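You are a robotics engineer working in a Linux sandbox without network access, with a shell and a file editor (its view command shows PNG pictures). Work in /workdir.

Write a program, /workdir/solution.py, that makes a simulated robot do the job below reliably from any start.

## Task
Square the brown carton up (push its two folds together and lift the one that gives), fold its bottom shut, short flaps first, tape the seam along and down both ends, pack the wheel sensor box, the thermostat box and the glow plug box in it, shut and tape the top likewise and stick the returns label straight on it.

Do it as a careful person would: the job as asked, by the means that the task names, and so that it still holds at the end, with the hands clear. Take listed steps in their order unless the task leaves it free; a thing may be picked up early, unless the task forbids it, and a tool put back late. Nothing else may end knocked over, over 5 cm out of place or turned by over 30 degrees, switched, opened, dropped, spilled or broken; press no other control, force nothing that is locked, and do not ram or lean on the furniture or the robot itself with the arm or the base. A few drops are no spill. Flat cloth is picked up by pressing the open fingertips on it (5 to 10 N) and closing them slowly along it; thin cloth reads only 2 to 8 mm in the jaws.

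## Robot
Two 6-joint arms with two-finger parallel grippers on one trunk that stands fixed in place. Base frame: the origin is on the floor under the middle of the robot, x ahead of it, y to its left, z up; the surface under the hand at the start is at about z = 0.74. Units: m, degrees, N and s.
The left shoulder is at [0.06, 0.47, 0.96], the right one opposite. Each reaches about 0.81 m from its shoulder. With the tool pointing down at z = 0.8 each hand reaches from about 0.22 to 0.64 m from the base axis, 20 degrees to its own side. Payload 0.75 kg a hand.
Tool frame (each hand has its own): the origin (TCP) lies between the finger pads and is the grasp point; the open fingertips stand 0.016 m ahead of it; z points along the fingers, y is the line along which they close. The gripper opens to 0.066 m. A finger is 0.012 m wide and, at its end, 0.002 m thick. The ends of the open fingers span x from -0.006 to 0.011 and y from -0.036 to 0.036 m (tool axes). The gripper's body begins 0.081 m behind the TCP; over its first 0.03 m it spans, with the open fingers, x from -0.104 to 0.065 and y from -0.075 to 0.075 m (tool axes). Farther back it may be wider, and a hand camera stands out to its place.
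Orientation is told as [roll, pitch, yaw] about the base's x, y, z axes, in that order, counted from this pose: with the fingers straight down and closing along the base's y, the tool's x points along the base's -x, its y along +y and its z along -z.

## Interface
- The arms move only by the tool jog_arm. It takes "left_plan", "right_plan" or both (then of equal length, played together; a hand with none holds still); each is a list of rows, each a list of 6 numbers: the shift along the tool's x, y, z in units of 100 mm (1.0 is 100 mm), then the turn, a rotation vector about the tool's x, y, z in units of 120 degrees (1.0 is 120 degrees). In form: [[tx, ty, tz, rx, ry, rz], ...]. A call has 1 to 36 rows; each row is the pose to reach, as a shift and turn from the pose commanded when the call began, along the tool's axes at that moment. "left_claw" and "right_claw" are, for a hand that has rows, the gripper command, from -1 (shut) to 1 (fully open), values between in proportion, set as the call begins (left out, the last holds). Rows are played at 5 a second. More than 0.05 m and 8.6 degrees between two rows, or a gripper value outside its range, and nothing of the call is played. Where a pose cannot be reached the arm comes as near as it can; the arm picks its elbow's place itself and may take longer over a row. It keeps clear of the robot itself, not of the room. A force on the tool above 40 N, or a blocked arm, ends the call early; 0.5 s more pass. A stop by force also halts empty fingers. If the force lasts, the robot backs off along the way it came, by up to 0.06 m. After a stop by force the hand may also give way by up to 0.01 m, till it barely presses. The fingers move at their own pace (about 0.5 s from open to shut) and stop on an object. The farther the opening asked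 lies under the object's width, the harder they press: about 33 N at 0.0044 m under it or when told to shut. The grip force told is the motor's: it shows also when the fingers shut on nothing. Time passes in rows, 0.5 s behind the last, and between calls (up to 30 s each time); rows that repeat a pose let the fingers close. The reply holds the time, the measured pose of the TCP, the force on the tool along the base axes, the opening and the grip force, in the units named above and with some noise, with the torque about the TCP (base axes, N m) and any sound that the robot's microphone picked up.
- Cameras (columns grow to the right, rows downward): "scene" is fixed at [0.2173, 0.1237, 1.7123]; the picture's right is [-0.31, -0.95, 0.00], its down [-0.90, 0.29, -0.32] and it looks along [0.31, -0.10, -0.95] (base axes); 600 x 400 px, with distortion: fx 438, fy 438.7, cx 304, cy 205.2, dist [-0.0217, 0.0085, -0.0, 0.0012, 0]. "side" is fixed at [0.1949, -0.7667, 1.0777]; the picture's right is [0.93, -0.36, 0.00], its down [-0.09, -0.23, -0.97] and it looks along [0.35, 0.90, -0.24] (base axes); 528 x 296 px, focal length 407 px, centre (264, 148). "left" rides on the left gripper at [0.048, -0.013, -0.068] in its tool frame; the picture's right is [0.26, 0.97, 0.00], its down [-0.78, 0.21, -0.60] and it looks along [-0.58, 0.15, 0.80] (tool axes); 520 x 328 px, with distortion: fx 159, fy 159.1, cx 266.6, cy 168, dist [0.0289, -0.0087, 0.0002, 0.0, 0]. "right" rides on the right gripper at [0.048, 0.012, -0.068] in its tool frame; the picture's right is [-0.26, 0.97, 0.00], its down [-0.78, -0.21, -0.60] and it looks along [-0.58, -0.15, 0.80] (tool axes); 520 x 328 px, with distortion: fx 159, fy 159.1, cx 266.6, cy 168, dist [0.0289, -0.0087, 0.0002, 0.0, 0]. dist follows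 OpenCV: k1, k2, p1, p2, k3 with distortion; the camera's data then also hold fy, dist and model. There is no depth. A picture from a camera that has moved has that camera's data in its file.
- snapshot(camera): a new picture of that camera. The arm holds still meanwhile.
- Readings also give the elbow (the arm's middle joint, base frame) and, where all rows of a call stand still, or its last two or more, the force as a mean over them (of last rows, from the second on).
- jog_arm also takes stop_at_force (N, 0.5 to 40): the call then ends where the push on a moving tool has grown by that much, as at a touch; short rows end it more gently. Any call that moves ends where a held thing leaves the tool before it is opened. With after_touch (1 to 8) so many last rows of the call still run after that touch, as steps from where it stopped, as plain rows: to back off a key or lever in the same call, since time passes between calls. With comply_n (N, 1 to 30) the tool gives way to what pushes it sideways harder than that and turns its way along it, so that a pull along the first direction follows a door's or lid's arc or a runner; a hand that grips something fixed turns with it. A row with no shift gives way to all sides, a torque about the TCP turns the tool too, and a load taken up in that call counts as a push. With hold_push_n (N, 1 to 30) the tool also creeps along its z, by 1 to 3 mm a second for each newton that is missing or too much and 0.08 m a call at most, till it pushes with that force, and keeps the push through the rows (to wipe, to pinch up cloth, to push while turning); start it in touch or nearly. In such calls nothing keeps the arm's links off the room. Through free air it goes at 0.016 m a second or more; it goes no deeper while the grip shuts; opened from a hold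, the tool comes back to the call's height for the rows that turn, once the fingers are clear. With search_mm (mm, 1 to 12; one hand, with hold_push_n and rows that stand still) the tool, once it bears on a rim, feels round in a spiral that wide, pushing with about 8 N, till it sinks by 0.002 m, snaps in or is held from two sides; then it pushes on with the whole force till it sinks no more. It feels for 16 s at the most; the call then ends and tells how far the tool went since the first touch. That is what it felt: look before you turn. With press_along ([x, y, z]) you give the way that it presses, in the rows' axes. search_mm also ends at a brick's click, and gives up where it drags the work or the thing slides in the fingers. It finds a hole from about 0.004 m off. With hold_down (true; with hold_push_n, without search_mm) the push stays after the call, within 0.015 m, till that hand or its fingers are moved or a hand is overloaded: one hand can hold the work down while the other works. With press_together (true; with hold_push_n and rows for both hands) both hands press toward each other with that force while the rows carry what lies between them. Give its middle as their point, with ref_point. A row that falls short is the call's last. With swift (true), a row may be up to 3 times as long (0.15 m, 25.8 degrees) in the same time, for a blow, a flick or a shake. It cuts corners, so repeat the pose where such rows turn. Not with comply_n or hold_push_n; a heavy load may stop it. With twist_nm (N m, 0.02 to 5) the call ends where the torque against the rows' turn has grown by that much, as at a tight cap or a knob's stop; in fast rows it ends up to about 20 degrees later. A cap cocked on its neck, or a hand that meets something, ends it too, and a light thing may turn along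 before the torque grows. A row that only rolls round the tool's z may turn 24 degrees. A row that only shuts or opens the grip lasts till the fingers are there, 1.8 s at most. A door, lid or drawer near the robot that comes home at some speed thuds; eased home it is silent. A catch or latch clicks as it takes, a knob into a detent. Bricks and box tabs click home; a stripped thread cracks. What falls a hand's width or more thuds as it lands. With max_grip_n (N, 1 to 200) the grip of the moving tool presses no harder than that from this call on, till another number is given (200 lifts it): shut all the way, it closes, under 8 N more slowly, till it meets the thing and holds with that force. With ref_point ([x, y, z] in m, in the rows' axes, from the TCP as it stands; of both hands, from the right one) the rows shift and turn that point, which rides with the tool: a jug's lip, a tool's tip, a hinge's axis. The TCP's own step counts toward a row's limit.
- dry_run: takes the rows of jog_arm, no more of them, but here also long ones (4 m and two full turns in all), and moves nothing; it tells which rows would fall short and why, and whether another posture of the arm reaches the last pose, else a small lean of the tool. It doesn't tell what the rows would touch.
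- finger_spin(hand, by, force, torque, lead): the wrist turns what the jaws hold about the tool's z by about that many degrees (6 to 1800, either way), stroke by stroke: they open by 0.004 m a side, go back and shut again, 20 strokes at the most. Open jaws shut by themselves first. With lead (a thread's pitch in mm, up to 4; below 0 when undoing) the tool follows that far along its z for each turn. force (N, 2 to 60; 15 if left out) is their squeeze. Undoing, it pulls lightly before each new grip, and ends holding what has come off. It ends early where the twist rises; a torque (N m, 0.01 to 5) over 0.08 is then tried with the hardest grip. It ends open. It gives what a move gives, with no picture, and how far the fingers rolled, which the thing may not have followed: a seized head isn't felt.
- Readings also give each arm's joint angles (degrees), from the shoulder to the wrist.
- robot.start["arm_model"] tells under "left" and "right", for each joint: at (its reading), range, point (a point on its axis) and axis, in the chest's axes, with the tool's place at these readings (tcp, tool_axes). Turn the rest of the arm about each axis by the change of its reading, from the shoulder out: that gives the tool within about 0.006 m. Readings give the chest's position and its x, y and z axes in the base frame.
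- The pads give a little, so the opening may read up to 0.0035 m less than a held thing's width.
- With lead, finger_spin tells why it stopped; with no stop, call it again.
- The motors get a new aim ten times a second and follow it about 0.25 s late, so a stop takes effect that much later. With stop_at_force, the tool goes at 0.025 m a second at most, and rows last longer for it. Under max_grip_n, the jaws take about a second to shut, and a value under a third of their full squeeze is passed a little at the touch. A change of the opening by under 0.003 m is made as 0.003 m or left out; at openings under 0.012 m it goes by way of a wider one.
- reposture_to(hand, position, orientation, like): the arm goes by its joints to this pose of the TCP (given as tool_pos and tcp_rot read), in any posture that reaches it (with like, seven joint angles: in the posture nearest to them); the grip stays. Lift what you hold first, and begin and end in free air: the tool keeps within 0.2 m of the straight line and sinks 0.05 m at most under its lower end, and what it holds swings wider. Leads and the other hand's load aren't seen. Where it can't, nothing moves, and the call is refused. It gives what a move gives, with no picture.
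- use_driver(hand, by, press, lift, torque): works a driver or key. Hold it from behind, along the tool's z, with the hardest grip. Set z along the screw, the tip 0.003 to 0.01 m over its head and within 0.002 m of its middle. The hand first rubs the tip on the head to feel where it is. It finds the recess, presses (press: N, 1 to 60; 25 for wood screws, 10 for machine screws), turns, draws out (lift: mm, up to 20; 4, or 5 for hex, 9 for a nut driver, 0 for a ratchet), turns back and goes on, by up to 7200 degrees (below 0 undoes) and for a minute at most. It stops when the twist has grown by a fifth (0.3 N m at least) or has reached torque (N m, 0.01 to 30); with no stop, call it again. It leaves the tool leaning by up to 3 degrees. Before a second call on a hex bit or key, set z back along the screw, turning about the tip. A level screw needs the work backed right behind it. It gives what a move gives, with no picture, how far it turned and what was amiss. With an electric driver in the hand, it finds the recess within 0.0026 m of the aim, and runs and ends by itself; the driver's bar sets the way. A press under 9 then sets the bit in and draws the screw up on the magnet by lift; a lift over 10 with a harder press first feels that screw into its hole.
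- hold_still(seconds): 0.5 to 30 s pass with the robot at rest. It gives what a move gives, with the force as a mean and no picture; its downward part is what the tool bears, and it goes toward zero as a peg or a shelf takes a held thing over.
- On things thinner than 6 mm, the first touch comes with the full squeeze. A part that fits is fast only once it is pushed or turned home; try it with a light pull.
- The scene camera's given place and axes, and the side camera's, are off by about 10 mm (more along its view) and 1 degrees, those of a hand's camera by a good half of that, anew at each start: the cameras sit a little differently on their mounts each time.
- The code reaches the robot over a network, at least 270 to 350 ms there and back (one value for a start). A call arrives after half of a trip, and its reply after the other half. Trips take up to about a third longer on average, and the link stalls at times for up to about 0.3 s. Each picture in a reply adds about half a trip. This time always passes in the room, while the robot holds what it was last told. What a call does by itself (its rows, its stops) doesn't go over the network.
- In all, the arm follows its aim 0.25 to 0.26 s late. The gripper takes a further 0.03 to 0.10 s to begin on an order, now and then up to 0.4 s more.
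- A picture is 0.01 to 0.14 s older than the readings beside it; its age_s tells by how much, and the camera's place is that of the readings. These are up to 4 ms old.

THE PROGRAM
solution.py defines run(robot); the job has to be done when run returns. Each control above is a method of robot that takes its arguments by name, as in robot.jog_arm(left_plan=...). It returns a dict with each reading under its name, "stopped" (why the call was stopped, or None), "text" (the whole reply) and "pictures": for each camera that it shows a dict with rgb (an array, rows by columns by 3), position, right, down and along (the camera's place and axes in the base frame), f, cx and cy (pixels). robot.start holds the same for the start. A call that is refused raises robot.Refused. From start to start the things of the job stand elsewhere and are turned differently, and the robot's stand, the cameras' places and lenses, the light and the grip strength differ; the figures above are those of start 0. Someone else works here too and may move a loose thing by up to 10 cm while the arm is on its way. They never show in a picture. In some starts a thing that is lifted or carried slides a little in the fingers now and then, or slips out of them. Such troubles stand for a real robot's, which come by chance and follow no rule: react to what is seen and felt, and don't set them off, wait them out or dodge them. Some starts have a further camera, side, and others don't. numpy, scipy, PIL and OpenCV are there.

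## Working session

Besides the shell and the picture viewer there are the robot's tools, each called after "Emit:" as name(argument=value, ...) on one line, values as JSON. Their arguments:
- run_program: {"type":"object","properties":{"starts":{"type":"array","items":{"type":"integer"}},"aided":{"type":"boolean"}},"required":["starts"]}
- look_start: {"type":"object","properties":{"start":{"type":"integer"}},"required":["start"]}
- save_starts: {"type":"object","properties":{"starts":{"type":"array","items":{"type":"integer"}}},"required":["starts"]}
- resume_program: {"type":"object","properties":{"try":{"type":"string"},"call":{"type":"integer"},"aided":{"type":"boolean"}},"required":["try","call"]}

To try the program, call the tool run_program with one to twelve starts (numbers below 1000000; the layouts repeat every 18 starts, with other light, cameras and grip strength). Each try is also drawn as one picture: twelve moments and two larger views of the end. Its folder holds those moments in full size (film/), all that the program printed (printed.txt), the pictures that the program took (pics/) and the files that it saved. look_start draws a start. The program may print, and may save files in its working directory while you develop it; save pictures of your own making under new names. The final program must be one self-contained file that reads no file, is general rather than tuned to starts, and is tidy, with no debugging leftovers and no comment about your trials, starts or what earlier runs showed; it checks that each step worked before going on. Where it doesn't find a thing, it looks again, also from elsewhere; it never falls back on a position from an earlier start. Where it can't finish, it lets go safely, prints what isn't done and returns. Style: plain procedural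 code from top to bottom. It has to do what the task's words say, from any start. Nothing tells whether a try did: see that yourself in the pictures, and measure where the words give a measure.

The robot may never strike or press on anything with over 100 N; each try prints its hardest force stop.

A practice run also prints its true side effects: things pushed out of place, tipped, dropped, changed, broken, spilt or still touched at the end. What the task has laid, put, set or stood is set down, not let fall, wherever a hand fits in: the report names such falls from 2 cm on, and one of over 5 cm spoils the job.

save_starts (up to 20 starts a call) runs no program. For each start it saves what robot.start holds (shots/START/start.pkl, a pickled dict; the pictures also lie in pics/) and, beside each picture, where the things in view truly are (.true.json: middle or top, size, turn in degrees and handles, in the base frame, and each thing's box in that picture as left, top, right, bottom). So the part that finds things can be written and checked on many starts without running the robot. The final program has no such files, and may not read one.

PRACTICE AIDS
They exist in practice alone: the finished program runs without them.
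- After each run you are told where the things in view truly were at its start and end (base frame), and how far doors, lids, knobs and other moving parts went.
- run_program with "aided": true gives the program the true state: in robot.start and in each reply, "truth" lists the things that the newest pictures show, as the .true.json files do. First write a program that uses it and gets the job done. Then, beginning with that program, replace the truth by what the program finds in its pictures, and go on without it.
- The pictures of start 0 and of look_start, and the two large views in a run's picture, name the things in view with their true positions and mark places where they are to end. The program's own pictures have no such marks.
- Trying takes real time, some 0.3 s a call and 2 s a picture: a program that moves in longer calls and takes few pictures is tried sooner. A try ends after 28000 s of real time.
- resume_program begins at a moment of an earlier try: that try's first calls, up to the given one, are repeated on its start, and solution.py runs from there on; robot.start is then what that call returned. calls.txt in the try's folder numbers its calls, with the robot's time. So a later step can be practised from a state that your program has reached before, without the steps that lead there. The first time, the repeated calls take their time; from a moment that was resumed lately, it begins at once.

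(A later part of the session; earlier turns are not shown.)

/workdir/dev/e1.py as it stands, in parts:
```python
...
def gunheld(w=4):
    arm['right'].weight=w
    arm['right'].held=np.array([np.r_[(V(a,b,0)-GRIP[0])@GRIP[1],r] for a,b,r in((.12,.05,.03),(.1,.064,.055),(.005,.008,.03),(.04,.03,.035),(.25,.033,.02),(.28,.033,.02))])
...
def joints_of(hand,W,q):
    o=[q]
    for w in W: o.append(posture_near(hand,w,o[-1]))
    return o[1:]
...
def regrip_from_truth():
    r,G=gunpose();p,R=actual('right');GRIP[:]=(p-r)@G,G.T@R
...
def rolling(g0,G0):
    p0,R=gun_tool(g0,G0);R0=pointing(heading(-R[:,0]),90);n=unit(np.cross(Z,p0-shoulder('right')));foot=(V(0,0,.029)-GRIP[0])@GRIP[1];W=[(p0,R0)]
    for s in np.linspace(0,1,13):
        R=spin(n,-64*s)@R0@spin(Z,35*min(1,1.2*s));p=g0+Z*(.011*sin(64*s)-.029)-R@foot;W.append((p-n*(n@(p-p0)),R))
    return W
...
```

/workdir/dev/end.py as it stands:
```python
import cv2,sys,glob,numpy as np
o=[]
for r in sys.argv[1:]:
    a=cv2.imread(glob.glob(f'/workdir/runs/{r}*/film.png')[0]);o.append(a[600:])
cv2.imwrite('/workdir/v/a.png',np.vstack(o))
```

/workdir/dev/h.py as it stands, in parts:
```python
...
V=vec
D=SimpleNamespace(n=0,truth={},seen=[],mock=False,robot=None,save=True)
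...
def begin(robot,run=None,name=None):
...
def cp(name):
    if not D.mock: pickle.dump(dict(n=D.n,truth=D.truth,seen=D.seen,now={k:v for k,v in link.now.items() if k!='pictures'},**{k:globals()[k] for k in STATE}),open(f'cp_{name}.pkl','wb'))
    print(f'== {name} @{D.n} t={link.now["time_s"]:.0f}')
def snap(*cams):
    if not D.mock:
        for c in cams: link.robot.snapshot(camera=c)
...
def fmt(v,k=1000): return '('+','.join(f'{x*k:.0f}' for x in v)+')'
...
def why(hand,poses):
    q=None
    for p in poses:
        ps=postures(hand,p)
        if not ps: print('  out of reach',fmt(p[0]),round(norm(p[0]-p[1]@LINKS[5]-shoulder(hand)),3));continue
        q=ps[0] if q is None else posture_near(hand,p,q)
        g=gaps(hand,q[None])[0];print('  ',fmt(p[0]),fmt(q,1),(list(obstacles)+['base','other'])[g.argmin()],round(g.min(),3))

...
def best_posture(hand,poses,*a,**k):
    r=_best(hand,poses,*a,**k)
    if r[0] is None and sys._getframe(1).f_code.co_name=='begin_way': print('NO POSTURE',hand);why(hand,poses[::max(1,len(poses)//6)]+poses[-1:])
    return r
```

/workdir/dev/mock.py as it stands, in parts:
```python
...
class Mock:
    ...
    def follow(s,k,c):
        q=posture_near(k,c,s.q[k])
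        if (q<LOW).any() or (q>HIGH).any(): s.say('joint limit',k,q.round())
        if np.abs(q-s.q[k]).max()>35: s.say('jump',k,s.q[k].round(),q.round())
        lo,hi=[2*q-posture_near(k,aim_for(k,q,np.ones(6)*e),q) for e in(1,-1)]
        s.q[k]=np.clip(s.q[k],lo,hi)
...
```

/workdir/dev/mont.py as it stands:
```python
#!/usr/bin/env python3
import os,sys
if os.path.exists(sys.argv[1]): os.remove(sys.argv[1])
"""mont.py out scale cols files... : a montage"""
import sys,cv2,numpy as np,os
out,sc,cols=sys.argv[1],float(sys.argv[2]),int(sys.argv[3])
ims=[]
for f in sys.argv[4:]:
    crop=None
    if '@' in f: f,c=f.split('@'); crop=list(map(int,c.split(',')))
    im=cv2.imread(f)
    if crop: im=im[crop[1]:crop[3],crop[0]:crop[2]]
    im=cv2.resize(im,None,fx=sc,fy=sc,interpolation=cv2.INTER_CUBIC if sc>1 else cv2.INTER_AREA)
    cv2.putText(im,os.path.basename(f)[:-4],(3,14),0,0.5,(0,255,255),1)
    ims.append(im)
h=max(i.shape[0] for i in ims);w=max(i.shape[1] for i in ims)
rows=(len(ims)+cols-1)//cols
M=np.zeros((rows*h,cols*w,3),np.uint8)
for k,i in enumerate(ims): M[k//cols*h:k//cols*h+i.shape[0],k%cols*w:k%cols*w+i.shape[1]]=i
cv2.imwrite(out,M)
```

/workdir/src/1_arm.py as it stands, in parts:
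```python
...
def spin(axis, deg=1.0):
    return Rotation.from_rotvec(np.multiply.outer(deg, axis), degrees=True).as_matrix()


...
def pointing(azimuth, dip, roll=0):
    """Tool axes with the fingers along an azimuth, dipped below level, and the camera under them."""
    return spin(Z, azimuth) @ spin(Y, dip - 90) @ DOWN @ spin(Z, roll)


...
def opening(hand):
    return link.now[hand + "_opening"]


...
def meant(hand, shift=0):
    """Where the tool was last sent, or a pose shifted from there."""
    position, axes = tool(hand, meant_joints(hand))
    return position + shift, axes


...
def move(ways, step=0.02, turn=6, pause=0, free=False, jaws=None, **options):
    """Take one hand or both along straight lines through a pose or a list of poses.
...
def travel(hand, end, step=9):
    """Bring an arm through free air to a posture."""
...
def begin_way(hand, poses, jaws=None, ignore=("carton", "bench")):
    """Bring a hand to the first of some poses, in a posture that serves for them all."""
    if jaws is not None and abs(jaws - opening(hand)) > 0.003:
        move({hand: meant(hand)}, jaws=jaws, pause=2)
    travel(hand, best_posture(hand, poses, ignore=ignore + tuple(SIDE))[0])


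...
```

```bash
cd /workdir/runs/062_start0; ls *.png; python3 ../../dev/mont.py ../../v/a.png 3 2 s255_scene.png@230,100,480,320 s252_side.png@150,60,400,280
```

```text
film.png
s235_scene.png
s237_scene.png
s249_scene.png
s252_side.png
s255_scene.png
```

View /workdir/v/a.png

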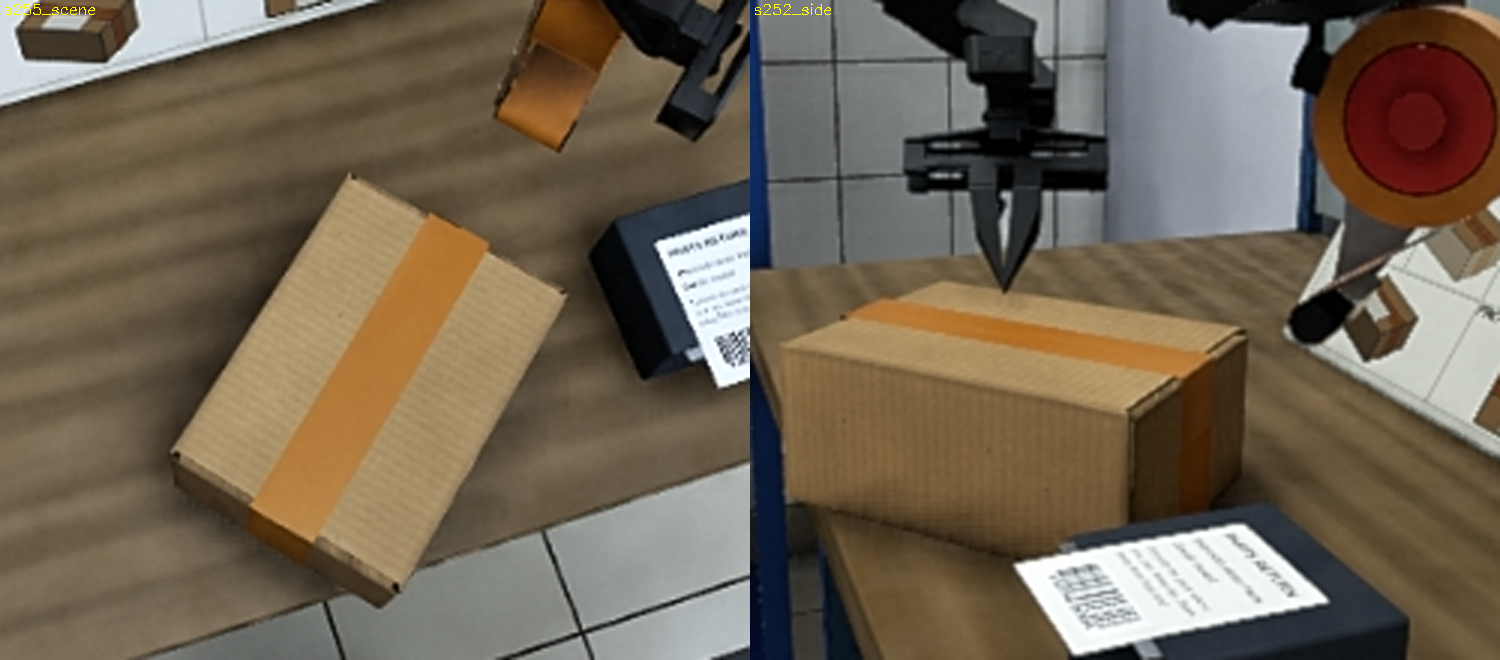

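```bash
cd /workdir; python3 - <<'E'
import pickle
T=pickle.load(open('runs/062_start0/cp_taped.pkl','rb'))['truth']
for n,t in T.items():
    if 'flap' not in n and 'wall' not in n: print(n,{k:v for k,v in t.items() if k not in('name','box','picture')})
E
grep -n heard runs/036_start0/printed.txt; ls runs/036_start0/*.png runs/049_start0/*.png; ls runs/*/*leaf* 2>/dev/null | head; python3 dev/end.py 062
```

```text
brown carton {'centre': [0.491, 0.0, 0.792], 'size': [0.24, 0.101, 0.004], 'yaw': -49.0, 'tilt': 90, 'foot_top_z': [0.742, 0.843]}
wheel sensor box {'centre': [0.385, -0.1, 0.765], 'size': [0.095, 0.052, 0.036], 'yaw': -49.0, 'tilt': 0, 'foot_top_z': [0.747, 0.783]}
brown carton inside {'top': [0.425, -0.057, 0.748], 'size': [0.228, 0.158], 'yaw': -49.0}
thermostat box {'centre': [0.439, -0.058, 0.781], 'size': [0.075, 0.055, 0.04], 'yaw': -143.0, 'tilt': 90, 'foot_top_z': [0.743, 0.818]}
glow plug box {'centre': [0.477, -0.022, 0.761], 'size': [0.11, 0.046, 0.028], 'yaw': -49.0, 'tilt': 0, 'foot_top_z': [0.747, 0.775]}
returns label {'centre': [0.405, -0.33, 0.815], 'size': [0.076, 0.114, 0.0], 'yaw': -90.0, 'tilt': 0, 'foot_top_z': [0.814, 0.816]}
label feeder {'centre': [0.431, -0.33, 0.777], 'size': [0.12, 0.118, 0.075], 'yaw': -90.0, 'tilt': 0, 'foot_top_z': [0.74, 0.815]}
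red tape gun {'centre': [0.575, -0.238, 1.037], 'size': [0.307, 0.125, 0.058], 'yaw': -54.0, 'tilt': 89, 'foot_top_z': [0.877, 1.197], 'handles': [[0.558, -0.216, 1.128]]}
carton leaflet {'centre': [0.849, -0.04, 0.873], 'size': [0.42, 0.193, 0.265], 'yaw': -90.0, 'tilt': 0, 'foot_top_z': [0.74, 1.005]}
4:[94] ['heard: rip, rip']
7:[96] ['heard: rip']
10:[103] ['heard: rip']
12:[104] ['heard: rip, rip, rip']
16:[107] ['heard: rip']
18:[108] ['heard: rip']
26:[115] ['heard: snap']
runs/036_start0/film.png
runs/036_start0/s097_side.png
runs/036_start0/s102_side.png
runs/036_start0/s106_side.png
runs/036_start0/s109_scene.png
runs/036_start0/s116_side.png
runs/036_start0/s121_left.png
runs/036_start0/s122_scene.png
runs/049_start0/film.png
runs/049_start0/s136_side.png
runs/049_start0/s138_scene.png
runs/049_start0/s147_side.png
runs/049_start0/s149_side.png
runs/049_start0/s153_scene.png
runs/003_start0/s021_right_leaf.pkl
runs/003_start0/s021_right_leaf.png
runs/003_start0/s023_right_leaf.pkl
runs/003_start0/s023_right_leaf.png
runs/003_start0/s025_right_leaf.pkl
runs/003_start0/s025_right_leaf.png
```

View /workdir/v/a.png

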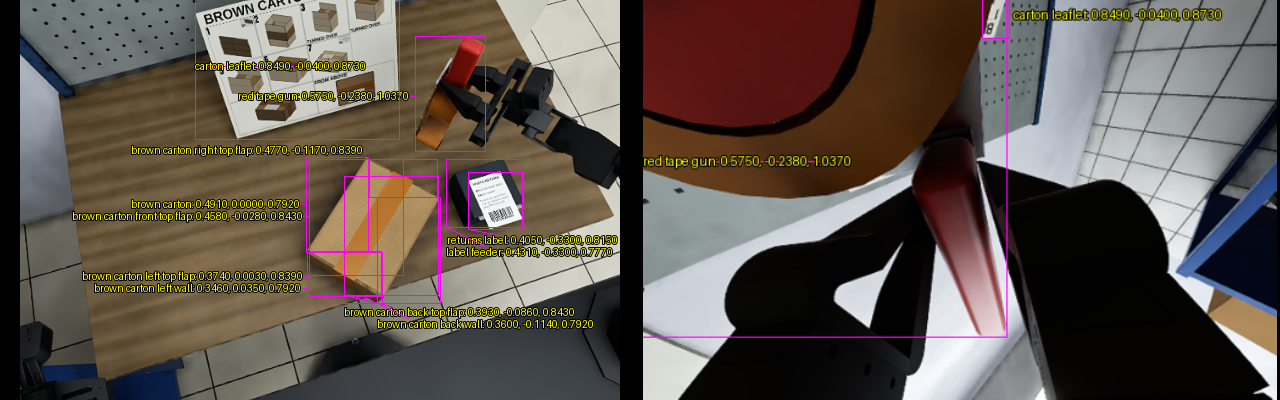

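```bash
cd /workdir; python3 dev/mont.py v/a.png 1.7 2 runs/003_start0/s021_right_leaf.png runs/003_start0/s023_right_leaf.png runs/036_start0/s121_left.png runs/053_start0/s239_side.png
```

```text
(no output)
```

View /workdir/v/a.png

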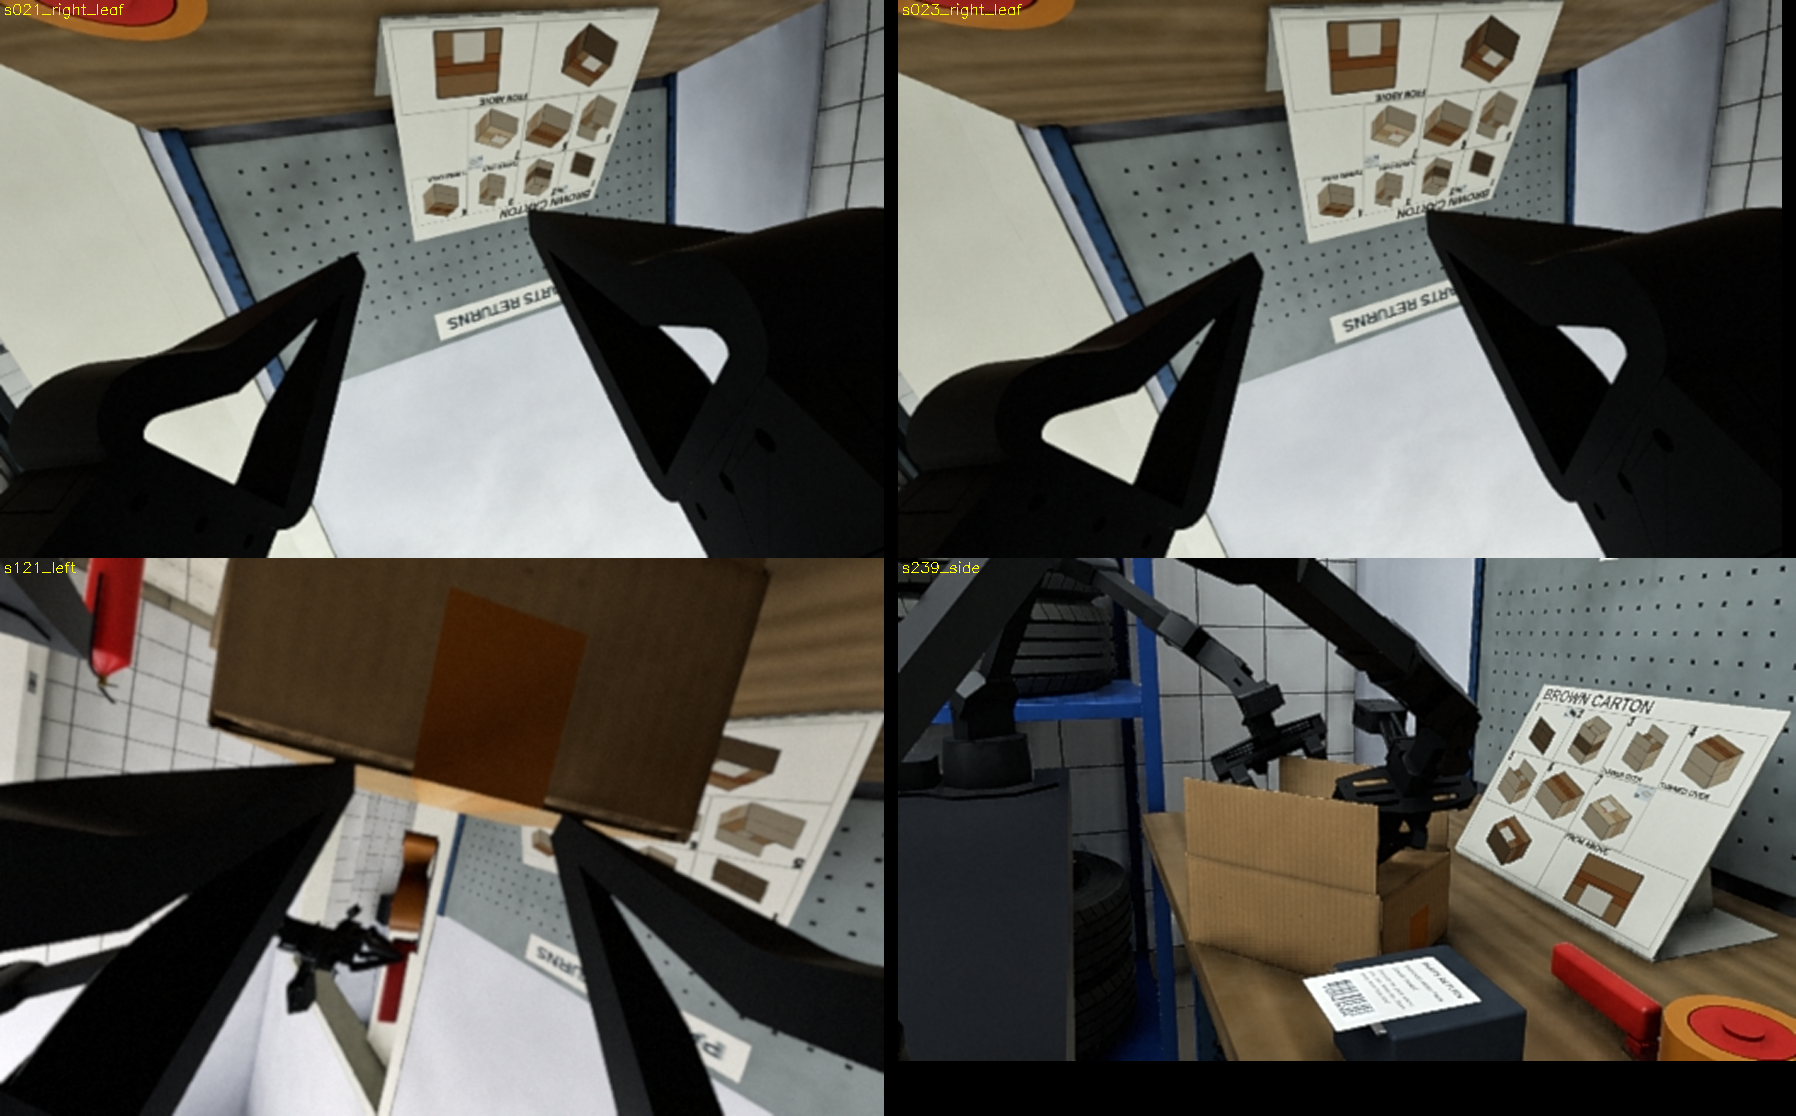

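```bash
cd /workdir && cp solution.py dev/e_top.py
cat >> dev/e1.py <<'E'
def gundown1():
    a=V(cos(82),sin(82),0);G0=np.c_[a,np.cross(-Z,a),-Z];g0=V(.556,-.536,.769)
    W=rolling(g0,G0);q0=best_posture('right',W[:1],ignore=('bench',))[0]
    Q=joints_of('right',W+[(W[-1][0]+Z*z,W[-1][1]) for z in(.01,.02,.04,.06,.08,.1)],q0)
    travel('right',Q[-1]);follow({'right':Q[-2:-8:-1]});gunheld(3);follow({'right':Q[-8::-1]})
    arm['right'].weight=0;arm['right'].held=np.zeros((0,4))
    move({'right':W[0]},jaws=.045,pause=3);move({'right':meant('right',Z*.06)},free=True)
    obstacles['gun']=(V(.626,-.404,.769),spin(Z,-98),V(.154,.063,.029))
E
cat > solution.py <<'E'
import sys; sys.path.insert(0,'/workdir/dev')
from e1 import *
def run(robot):
    begin(robot,'062_start0','taped');k='right'
    regrip_from_truth();gundown1();snap('scene');print(D.truth['red tape gun']);cp('gundown')
    c,T=V(.4255,-.057,.845),spin(Z,-49.3)
    def lab(*cams): snap(*cams);t=D.truth['returns label'];print(D.n,t['centre'],t['yaw'],t['tilt'],t['foot_top_z'],opening(k),link.now[k+'_contact_force'])
    R=pointing(90,12,90);g=V(.358,-.362,.815)
    w=[(g-R[:,2]*.05,R),(g,R),(g+V(-.02,0,.02),R),(g+V(-.03,0,.1),R)];why(k,w)
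    begin_way(k,w,.03,('feeder','bench'));lab('right');move({k:w[1]},step=.008);lab('right','side')
    move({k:w[1]},jaws=0,pause=6,max_grip_n=200);lab('right');cp('pinched')
    move({k:w[2]},step=.005);lab('side');move({k:w[3]},step=.008,free=True);lab('side','right');cp('label')
E
python3 dev/mock.py
```

```text
MOCK [5] bench right -0.019
{'name': 'red tape gun', 'centre': [0.575, -0.238, 1.037], 'size': [0.307, 0.125, 0.058], 'yaw': -54.0, 'tilt': 89, 'foot_top_z': [0.877, 1.197], 'handles': [[0.558, -0.216, 1.128]]}
== gundown @260 t=11
   (358,-411,825) (-25,40,123,63,86,-74) feeder 0.011
   (358,-362,815) (-16,41,126,71,82,-77) feeder -0.016
   (338,-362,835) (-17,36,131,70,82,-77) feeder 0.004
   (328,-362,915) (-18,18,136,69,87,-65) feeder 0.065
262 [0.405, -0.33, 0.815] -90.0 0 [0.814, 0.816] 0.03 [0. 0. 0.]
MOCK [10] feeder right -0.004
263 [0.405, -0.33, 0.815] -90.0 0 [0.814, 0.816] 0.03 [0. 0. 0.]
MOCK [11] feeder right -0.013
264 [0.405, -0.33, 0.815] -90.0 0 [0.814, 0.816] 0.0 [0. 0. 0.]
== pinched @264 t=22
MOCK [12] feeder right -0.009
265 [0.405, -0.33, 0.815] -90.0 0 [0.814, 0.816] 0.0 [0. 0. 0.]
266 [0.405, -0.33, 0.815] -90.0 0 [0.814, 0.816] 0.0 [0. 0. 0.]
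== label @266 t=28
```

Emit:
resume_program(try="062_start0", call=255, aided=true)

```text
start 0: the program ran to its end; ended at 805 s after 19 calls; force stops 0; side effects: returns label is still touched; picture: runs/063_start0/film.png
truly, at the start (base frame, m): brown carton middle [0.48, 0.065, 0.742], turned -90.0 degrees; wheel sensor box middle [0.374, 0.247, 0.758], turned -176.0 degrees; brown carton inside top [0.435, 0.065, 0.828], turned -90.0 degrees; thermostat box middle [0.511, 0.342, 0.76], turned -53.0 degrees; glow plug box middle [0.623, 0.282, 0.754], turned 59.0 degrees; returns label middle [0.405, -0.33, 0.815], turned -90.0 degrees; brown carton back bottom flap middle [0.386, -0.105, 0.752], turned to 0.0 degrees (shut 90.0, open 0.0); brown carton right bottom flap middle [0.39, -0.14, 0.745], turned to -0.0 degrees (shut 90.0, open 0.0); brown carton front bottom flap middle [0.386, 0.065, 0.742], turned to 0.0 degrees (shut 90.0, open 0.0); brown carton back wall middle [0.48, -0.105, 0.752], turned to 178.0 degrees (shut 90.0, open 0.0); brown carton left bottom flap middle [0.39, 0.1, 0.749], turned to 0.0 degrees (shut 90.0, open 0.0); brown carton left wall middle [0.48, 0.1, 0.749], turned to 2.0 degrees (shut 90.0, open 0.0); brown carton back top flap middle [0.574, -0.105, 0.752], turned to 0.0 degrees (shut 90.0, open 0.0); brown carton right top flap middle [0.57, -0.14, 0.745], turned to -0.0 degrees (shut 90.0, open 0.0); brown carton front top flap middle [0.574, 0.065, 0.742], turned to 0.0 degrees (shut 90.0, open 0.0); brown carton left top flap middle [0.57, 0.1, 0.749], turned to 0.0 degrees (shut 90.0, open 0.0)
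truly, at the end (base frame, m): brown carton middle [0.491, 0.0, 0.792], turned -49.0 degrees; wheel sensor box middle [0.385, -0.1, 0.765], turned -49.0 degrees; thermostat box middle [0.439, -0.058, 0.781], turned -143.0 degrees; glow plug box middle [0.477, -0.022, 0.761], turned -49.0 degrees; returns label middle [0.371, -0.332, 0.896], turned -89.0 degrees; label feeder middle [0.431, -0.33, 0.777], turned -90.0 degrees; brown carton back wall middle [0.36, -0.114, 0.792], turned to 90.5 degrees (shut 90.0, open 0.0); brown carton back top flap middle [0.393, -0.086, 0.843], turned to 90.2 degrees (shut 90.0, open 0.0); brown carton right top flap middle [0.477, -0.117, 0.839], turned to 90.0 degrees (shut 90.0, open 0.0); brown carton right wall middle [0.505, -0.15, 0.792], turned to 89.5 degrees (shut 90.0, open 0.0); brown carton right bottom flap middle [0.477, -0.117, 0.745], turned to 89.7 degrees (shut 90.0, open 0.0); red tape gun middle [0.631, -0.398, 0.769], turned -92.0 degrees; brown carton front top flap middle [0.458, -0.028, 0.843], turned to 90.2 degrees (shut 90.0, open 0.0); brown carton left top flap middle [0.374, 0.003, 0.839], turned to 90.0 degrees (shut 90.0, open 0.0); brown carton left wall middle [0.346, 0.035, 0.792], turned to 89.5 degrees (shut 90.0, open 0.0)
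truly, parts that move: brown carton back bottom flap turns from 90 (shut) to 0 (open) degrees: 0 at the start, 0 to 90.2 on the way, 90 at the end; brown carton right bottom flap turns from 90 (shut) to 0 (open) degrees: -0 at the start, -0 to 89.9 on the way, 89.7 at the end; brown carton front bottom flap turns from 90 (shut) to 0 (open) degrees: 0 at the start, 0 to 0 on the way, 0 at the end; brown carton back wall turns from 90 (shut) to 0 (open) degrees: 178 at the start, 90.5 to 178 on the way, 90.5 at the end; brown carton left bottom flap turns from 90 (shut) to 0 (open) degrees: 0 at the start, 0 to 89.9 on the way, 89.7 at the end; brown carton left wall turns from 90 (shut) to 0 (open) degrees: 2 at the start, 2 to 89.5 on the way, 89.5 at the end; brown carton back top flap turns from 90 (shut) to 0 (open) degrees: 0 at the start, 0 to 90.3 on the way, 90.2 at the end; brown carton right top flap turns from 90 (shut) to 0 (open) degrees: -0 at the start, -0 to 90 on the way, 90 at the end
{'name': 'red tape gun', 'centre': [0.631, -0.398, 0.769], 'size': [0.307, 0.125, 0.058], 'yaw': -92.0, 'tilt': 0, 'foot_top_z': [0.74, 0.798], 'handles': [[0.616, -0.304, 0.769]]}
== gundown @261 t=783
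   (358,-411,825) (-25,40,123,63,86,-74) feeder 0.011
   (358,-362,815) (-16,41,126,71,82,-77) feeder -0.016
   (338,-362,835) (-17,36,131,70,82,-77) feeder 0.004
   (328,-362,915) (-18,18,136,69,87,-65) feeder 0.065
264 [0.405, -0.33, 0.815] -90.0 0 [0.814, 0.816] 0.0299 [1.8, -1.2, 1.9]
267 [0.405, -0.33, 0.815] -90.0 0 [0.814, 0.816] 0.0299 [1.6, -1.8, 1.9]
269 [0.405, -0.33, 0.818] -90.0 0 [0.815, 0.821] 0.0003 [0.8, -4.3, 12.0]
== pinched @269 t=798
271 [0.385, -0.331, 0.827] -89.0 13 [0.815, 0.839] 0.0003 [4.7, 0.1, -7.6]
274 [0.371, -0.332, 0.896] -89.0 21 [0.875, 0.918] 0.0003 [4.9, -1.0, -6.0]
== label @274 t=804
```

```bash
cd /workdir/runs/063_start0; python3 ../../dev/mont.py ../../v/a.png 1.2 3 s264_right.png s266_right.png s269_right.png s271_side.png s273_side.png s274_right.png
```

```text
(no output)
```

View /workdir/v/a.png

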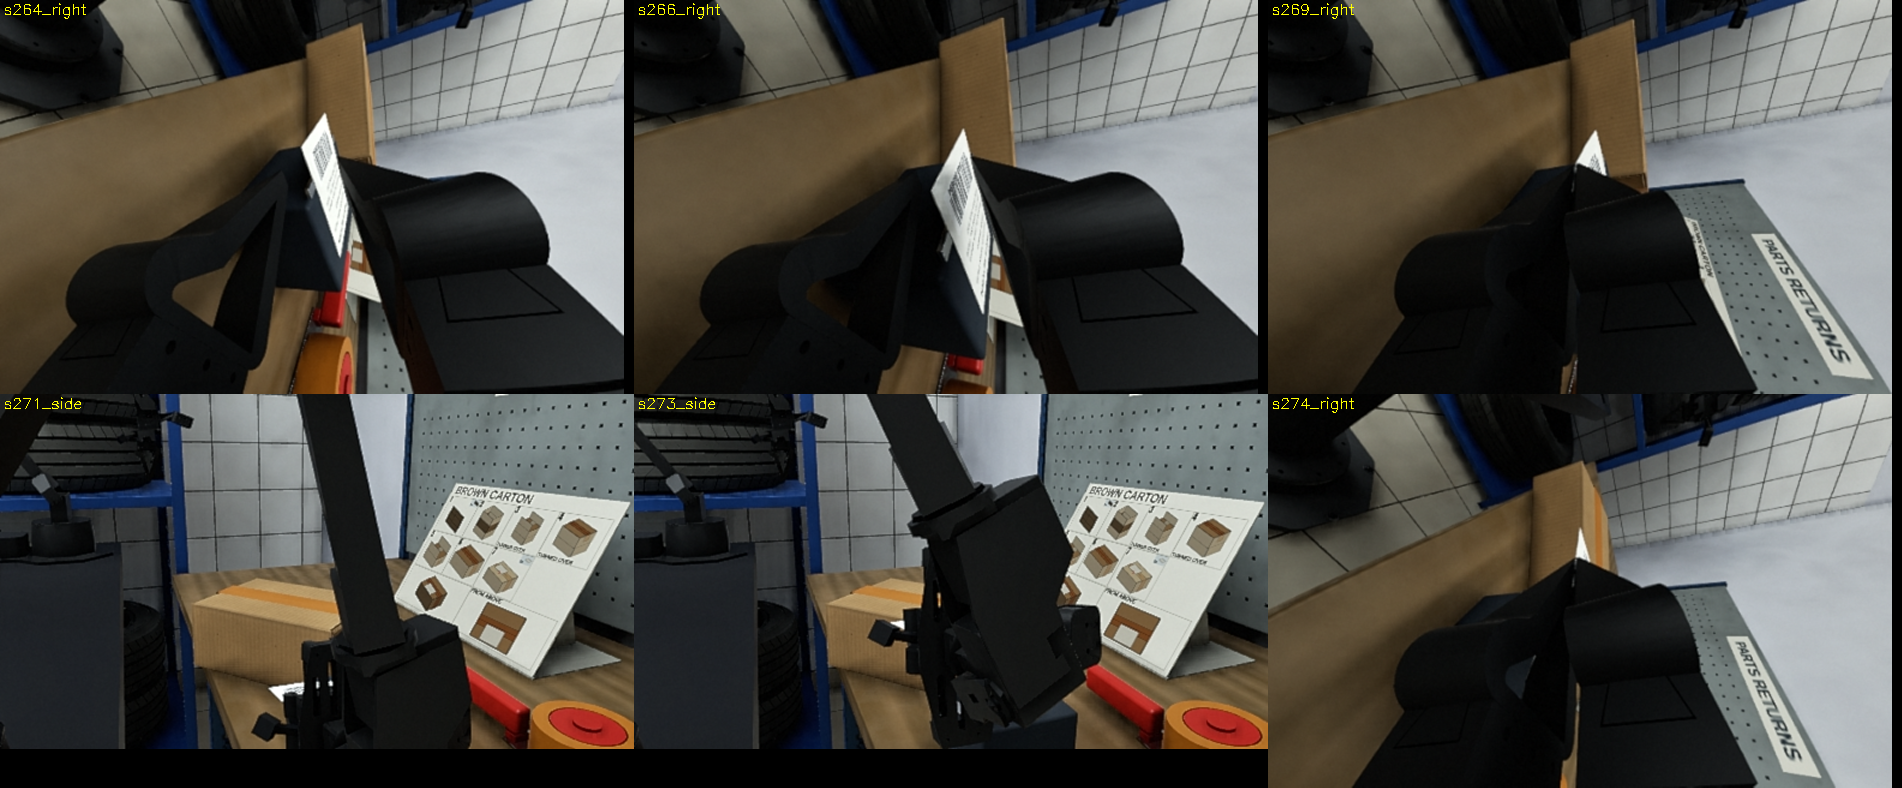

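```bash
cd /workdir
cat > solution.py <<'E'
import sys; sys.path.insert(0,'/workdir/dev')
from e1 import *
def run(robot):
    begin(robot,'063_start0','label');k='right'
    c,T=V(.4255,-.057,.845),spin(Z,-49.3)
    def lab(*cams): snap(*cams);t=D.truth['returns label'];print(D.n,fmt((V(*t['centre'])-c)@T),t['yaw'],t['tilt'],t['foot_top_z'],'returns label' in D.seen,link.now[k+'_contact_force'])
    R=T@pointing(90,12,90);P=lambda u,v,z:(c+T@V(-.047+u,-.074+v,z),R)
    begin_way('left',[(c+T@V(-.04,.03,.06),T@pointing(-30,50))],.066)
    move({k:[P(.007,-.08,.09),P(.007,0,.07)]},free=True);lab('left')
    for z in(.04,.03,.02,.011): move({k:P(z*z/.22,0,z)},step=.004);lab()
    lab('left');cp('laid')
    move({k:P(0,0,.015)},jaws=.013,pause=3);lab('left')
    move({k:P(0,-.015,.015)},step=.004);lab();move({k:P(0,-.04,.015)},step=.004,free=True);lab('left')
    move({k:P(0,-.06,.05)});lab('left','scene');cp('free')
E
python3 dev/mock.py
```

```text
MOCK [9] joint limit right [ 27.   1. 161. 143.  62. -77.]
277 (173,-221,51) -89.0 21 [0.875, 0.918] True [0. 0. 0.]
MOCK [10] joint limit right [  63.   20.  132.  209.   52. -100.]
278 (173,-221,51) -89.0 21 [0.875, 0.918] True [0. 0. 0.]
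MOCK [10] joint limit right [ 63.  26. 132. 208.  57. -97.]
279 (173,-221,51) -89.0 21 [0.875, 0.918] True [0. 0. 0.]
MOCK [10] joint limit right [ 64.  28. 131. 208.  58. -96.]
280 (173,-221,51) -89.0 21 [0.875, 0.918] True [0. 0. 0.]
MOCK [10] joint limit right [ 64.  30. 131. 208.  60. -96.]
281 (173,-221,51) -89.0 21 [0.875, 0.918] True [0. 0. 0.]
281 (173,-221,51) -89.0 21 [0.875, 0.918] True [0. 0. 0.]
== laid @281 t=17
MOCK [12] joint limit right [ 64.  28. 131. 208.  59. -96.]
282 (173,-221,51) -89.0 21 [0.875, 0.918] True [0. 0. 0.]
MOCK [13] joint limit right [ 65.  28. 132. 208.  60. -96.]
283 (173,-221,51) -89.0 21 [0.875, 0.918] True [0. 0. 0.]
MOCK [13] joint limit right [ 66.  27. 135. 209.  62. -95.]
284 (173,-221,51) -89.0 21 [0.875, 0.918] True [0. 0. 0.]
MOCK [14] joint limit right [ 69.  23. 141. 212.  63. -95.]
285 (173,-221,51) -89.0 21 [0.875, 0.918] True [0. 0. 0.]
== free @285 t=24
```

```bash
cd /workdir && sed -i "s/move({k:\[P(.007,-.08,.09),P(.007,0,.07)\]},free=True)/arm[k].held=np.array([[-.05,0,.03,.07]]);begin_way(k,[P(.007,0,.1),P(0,0,.01)]);arm[k].held=np.zeros((0,4));move({k:P(.007,0,.06)},free=True)/" solution.py; python3 dev/mock.py | grep -v True
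```

```text
MOCK [9] other arm right -0.002
== laid @282 t=20
== free @286 t=27
```

Emit:
resume_program(try="063_start0", call=274, aided=true)

```text
start 0: the program ran to its end; ended at 838 s after 18 calls; force stops 0; side effects: returns label is still touched; picture: runs/064_start0/film.png
truly, at the start (base frame, m): brown carton middle [0.48, 0.065, 0.742], turned -90.0 degrees; wheel sensor box middle [0.374, 0.247, 0.758], turned -176.0 degrees; brown carton inside top [0.435, 0.065, 0.828], turned -90.0 degrees; thermostat box middle [0.511, 0.342, 0.76], turned -53.0 degrees; glow plug box middle [0.623, 0.282, 0.754], turned 59.0 degrees; returns label middle [0.405, -0.33, 0.815], turned -90.0 degrees; brown carton back bottom flap middle [0.386, -0.105, 0.752], turned to 0.0 degrees (shut 90.0, open 0.0); brown carton right bottom flap middle [0.39, -0.14, 0.745], turned to -0.0 degrees (shut 90.0, open 0.0); brown carton front bottom flap middle [0.386, 0.065, 0.742], turned to 0.0 degrees (shut 90.0, open 0.0); brown carton back wall middle [0.48, -0.105, 0.752], turned to 178.0 degrees (shut 90.0, open 0.0); brown carton left bottom flap middle [0.39, 0.1, 0.749], turned to 0.0 degrees (shut 90.0, open 0.0); brown carton left wall middle [0.48, 0.1, 0.749], turned to 2.0 degrees (shut 90.0, open 0.0); brown carton back top flap middle [0.574, -0.105, 0.752], turned to 0.0 degrees (shut 90.0, open 0.0); brown carton right top flap middle [0.57, -0.14, 0.745], turned to -0.0 degrees (shut 90.0, open 0.0); brown carton front top flap middle [0.574, 0.065, 0.742], turned to 0.0 degrees (shut 90.0, open 0.0); brown carton left top flap middle [0.57, 0.1, 0.749], turned to 0.0 degrees (shut 90.0, open 0.0)
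truly, at the end (base frame, m): brown carton middle [0.491, 0.0, 0.792], turned -49.0 degrees; returns label middle [0.338, -0.133, 0.868], turned -135.0 degrees; brown carton front top flap middle [0.459, -0.028, 0.843], turned to 90.2 degrees (shut 90.0, open 0.0); brown carton left top flap middle [0.375, 0.003, 0.839], turned to 89.9 degrees (shut 90.0, open 0.0); brown carton back top flap middle [0.393, -0.086, 0.843], turned to 90.2 degrees (shut 90.0, open 0.0); brown carton back wall middle [0.36, -0.114, 0.792], turned to 90.5 degrees (shut 90.0, open 0.0); brown carton right top flap middle [0.477, -0.117, 0.839], turned to 89.9 degrees (shut 90.0, open 0.0); brown carton left wall middle [0.347, 0.036, 0.792], turned to 89.5 degrees (shut 90.0, open 0.0); brown carton right wall middle [0.505, -0.149, 0.792], turned to 89.5 degrees (shut 90.0, open 0.0); label feeder middle [0.431, -0.33, 0.777], turned -90.0 degrees; carton leaflet middle [0.849, -0.04, 0.873], turned -90.0 degrees
truly, parts that move: brown carton back bottom flap turns from 90 (shut) to 0 (open) degrees: 0 at the start, 0 to 0 on the way, 0 at the end; brown carton right bottom flap turns from 90 (shut) to 0 (open) degrees: -0 at the start, -0 to -0 on the way, -0 at the end; brown carton front bottom flap turns from 90 (shut) to 0 (open) degrees: 0 at the start, 0 to 0 on the way, 0 at the end; brown carton back wall turns from 90 (shut) to 0 (open) degrees: 178 at the start, 90.5 to 178 on the way, 90.5 at the end; brown carton left bottom flap turns from 90 (shut) to 0 (open) degrees: 0 at the start, 0 to 0 on the way, 0 at the end; brown carton left wall turns from 90 (shut) to 0 (open) degrees: 2 at the start, 2 to 89.5 on the way, 89.5 at the end; brown carton back top flap turns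 from 90 (shut) to 0 (open) degrees: 0 at the start, 0 to 90.2 on the way, 90.2 at the end; brown carton right top flap turns from 90 (shut) to 0 (open) degrees: -0 at the start, -0 to 90 on the way, 89.9 at the end
279 (5,-50,43) -139.0 22 [0.866, 0.909] True [0.9, 2.4, 3.9]
280 (7,-49,21) -140.0 22 [0.845, 0.887] True [-3.3, -3.9, 4.3]
281 (7,-49,16) -140.0 19 [0.845, 0.877] True [-2.3, -4.9, 4.6]
282 (5,-48,11) -140.0 17 [0.845, 0.868] True [-0.7, -3.7, 3.9]
283 (2,-46,7) -140.0 13 [0.845, 0.859] True [-1.2, -3.2, 4.4]
284 (2,-46,7) -140.0 12 [0.845, 0.859] True [-1.2, -3.2, 4.4]
== laid @284 t=827
286 (2,-47,6) -140.0 8 [0.845, 0.857] True [1.4, 3.1, -5.4]
287 (2,-60,5) -139.0 6 [0.845, 0.856] True [3.5, 4.8, -7.2]
289 (3,-87,6) -139.0 7 [0.845, 0.857] True [2.3, 3.6, -7.0]
292 (1,-116,23) -135.0 53 [0.832, 0.905] True [2.0, 3.5, -7.7]
== free @292 t=837
```

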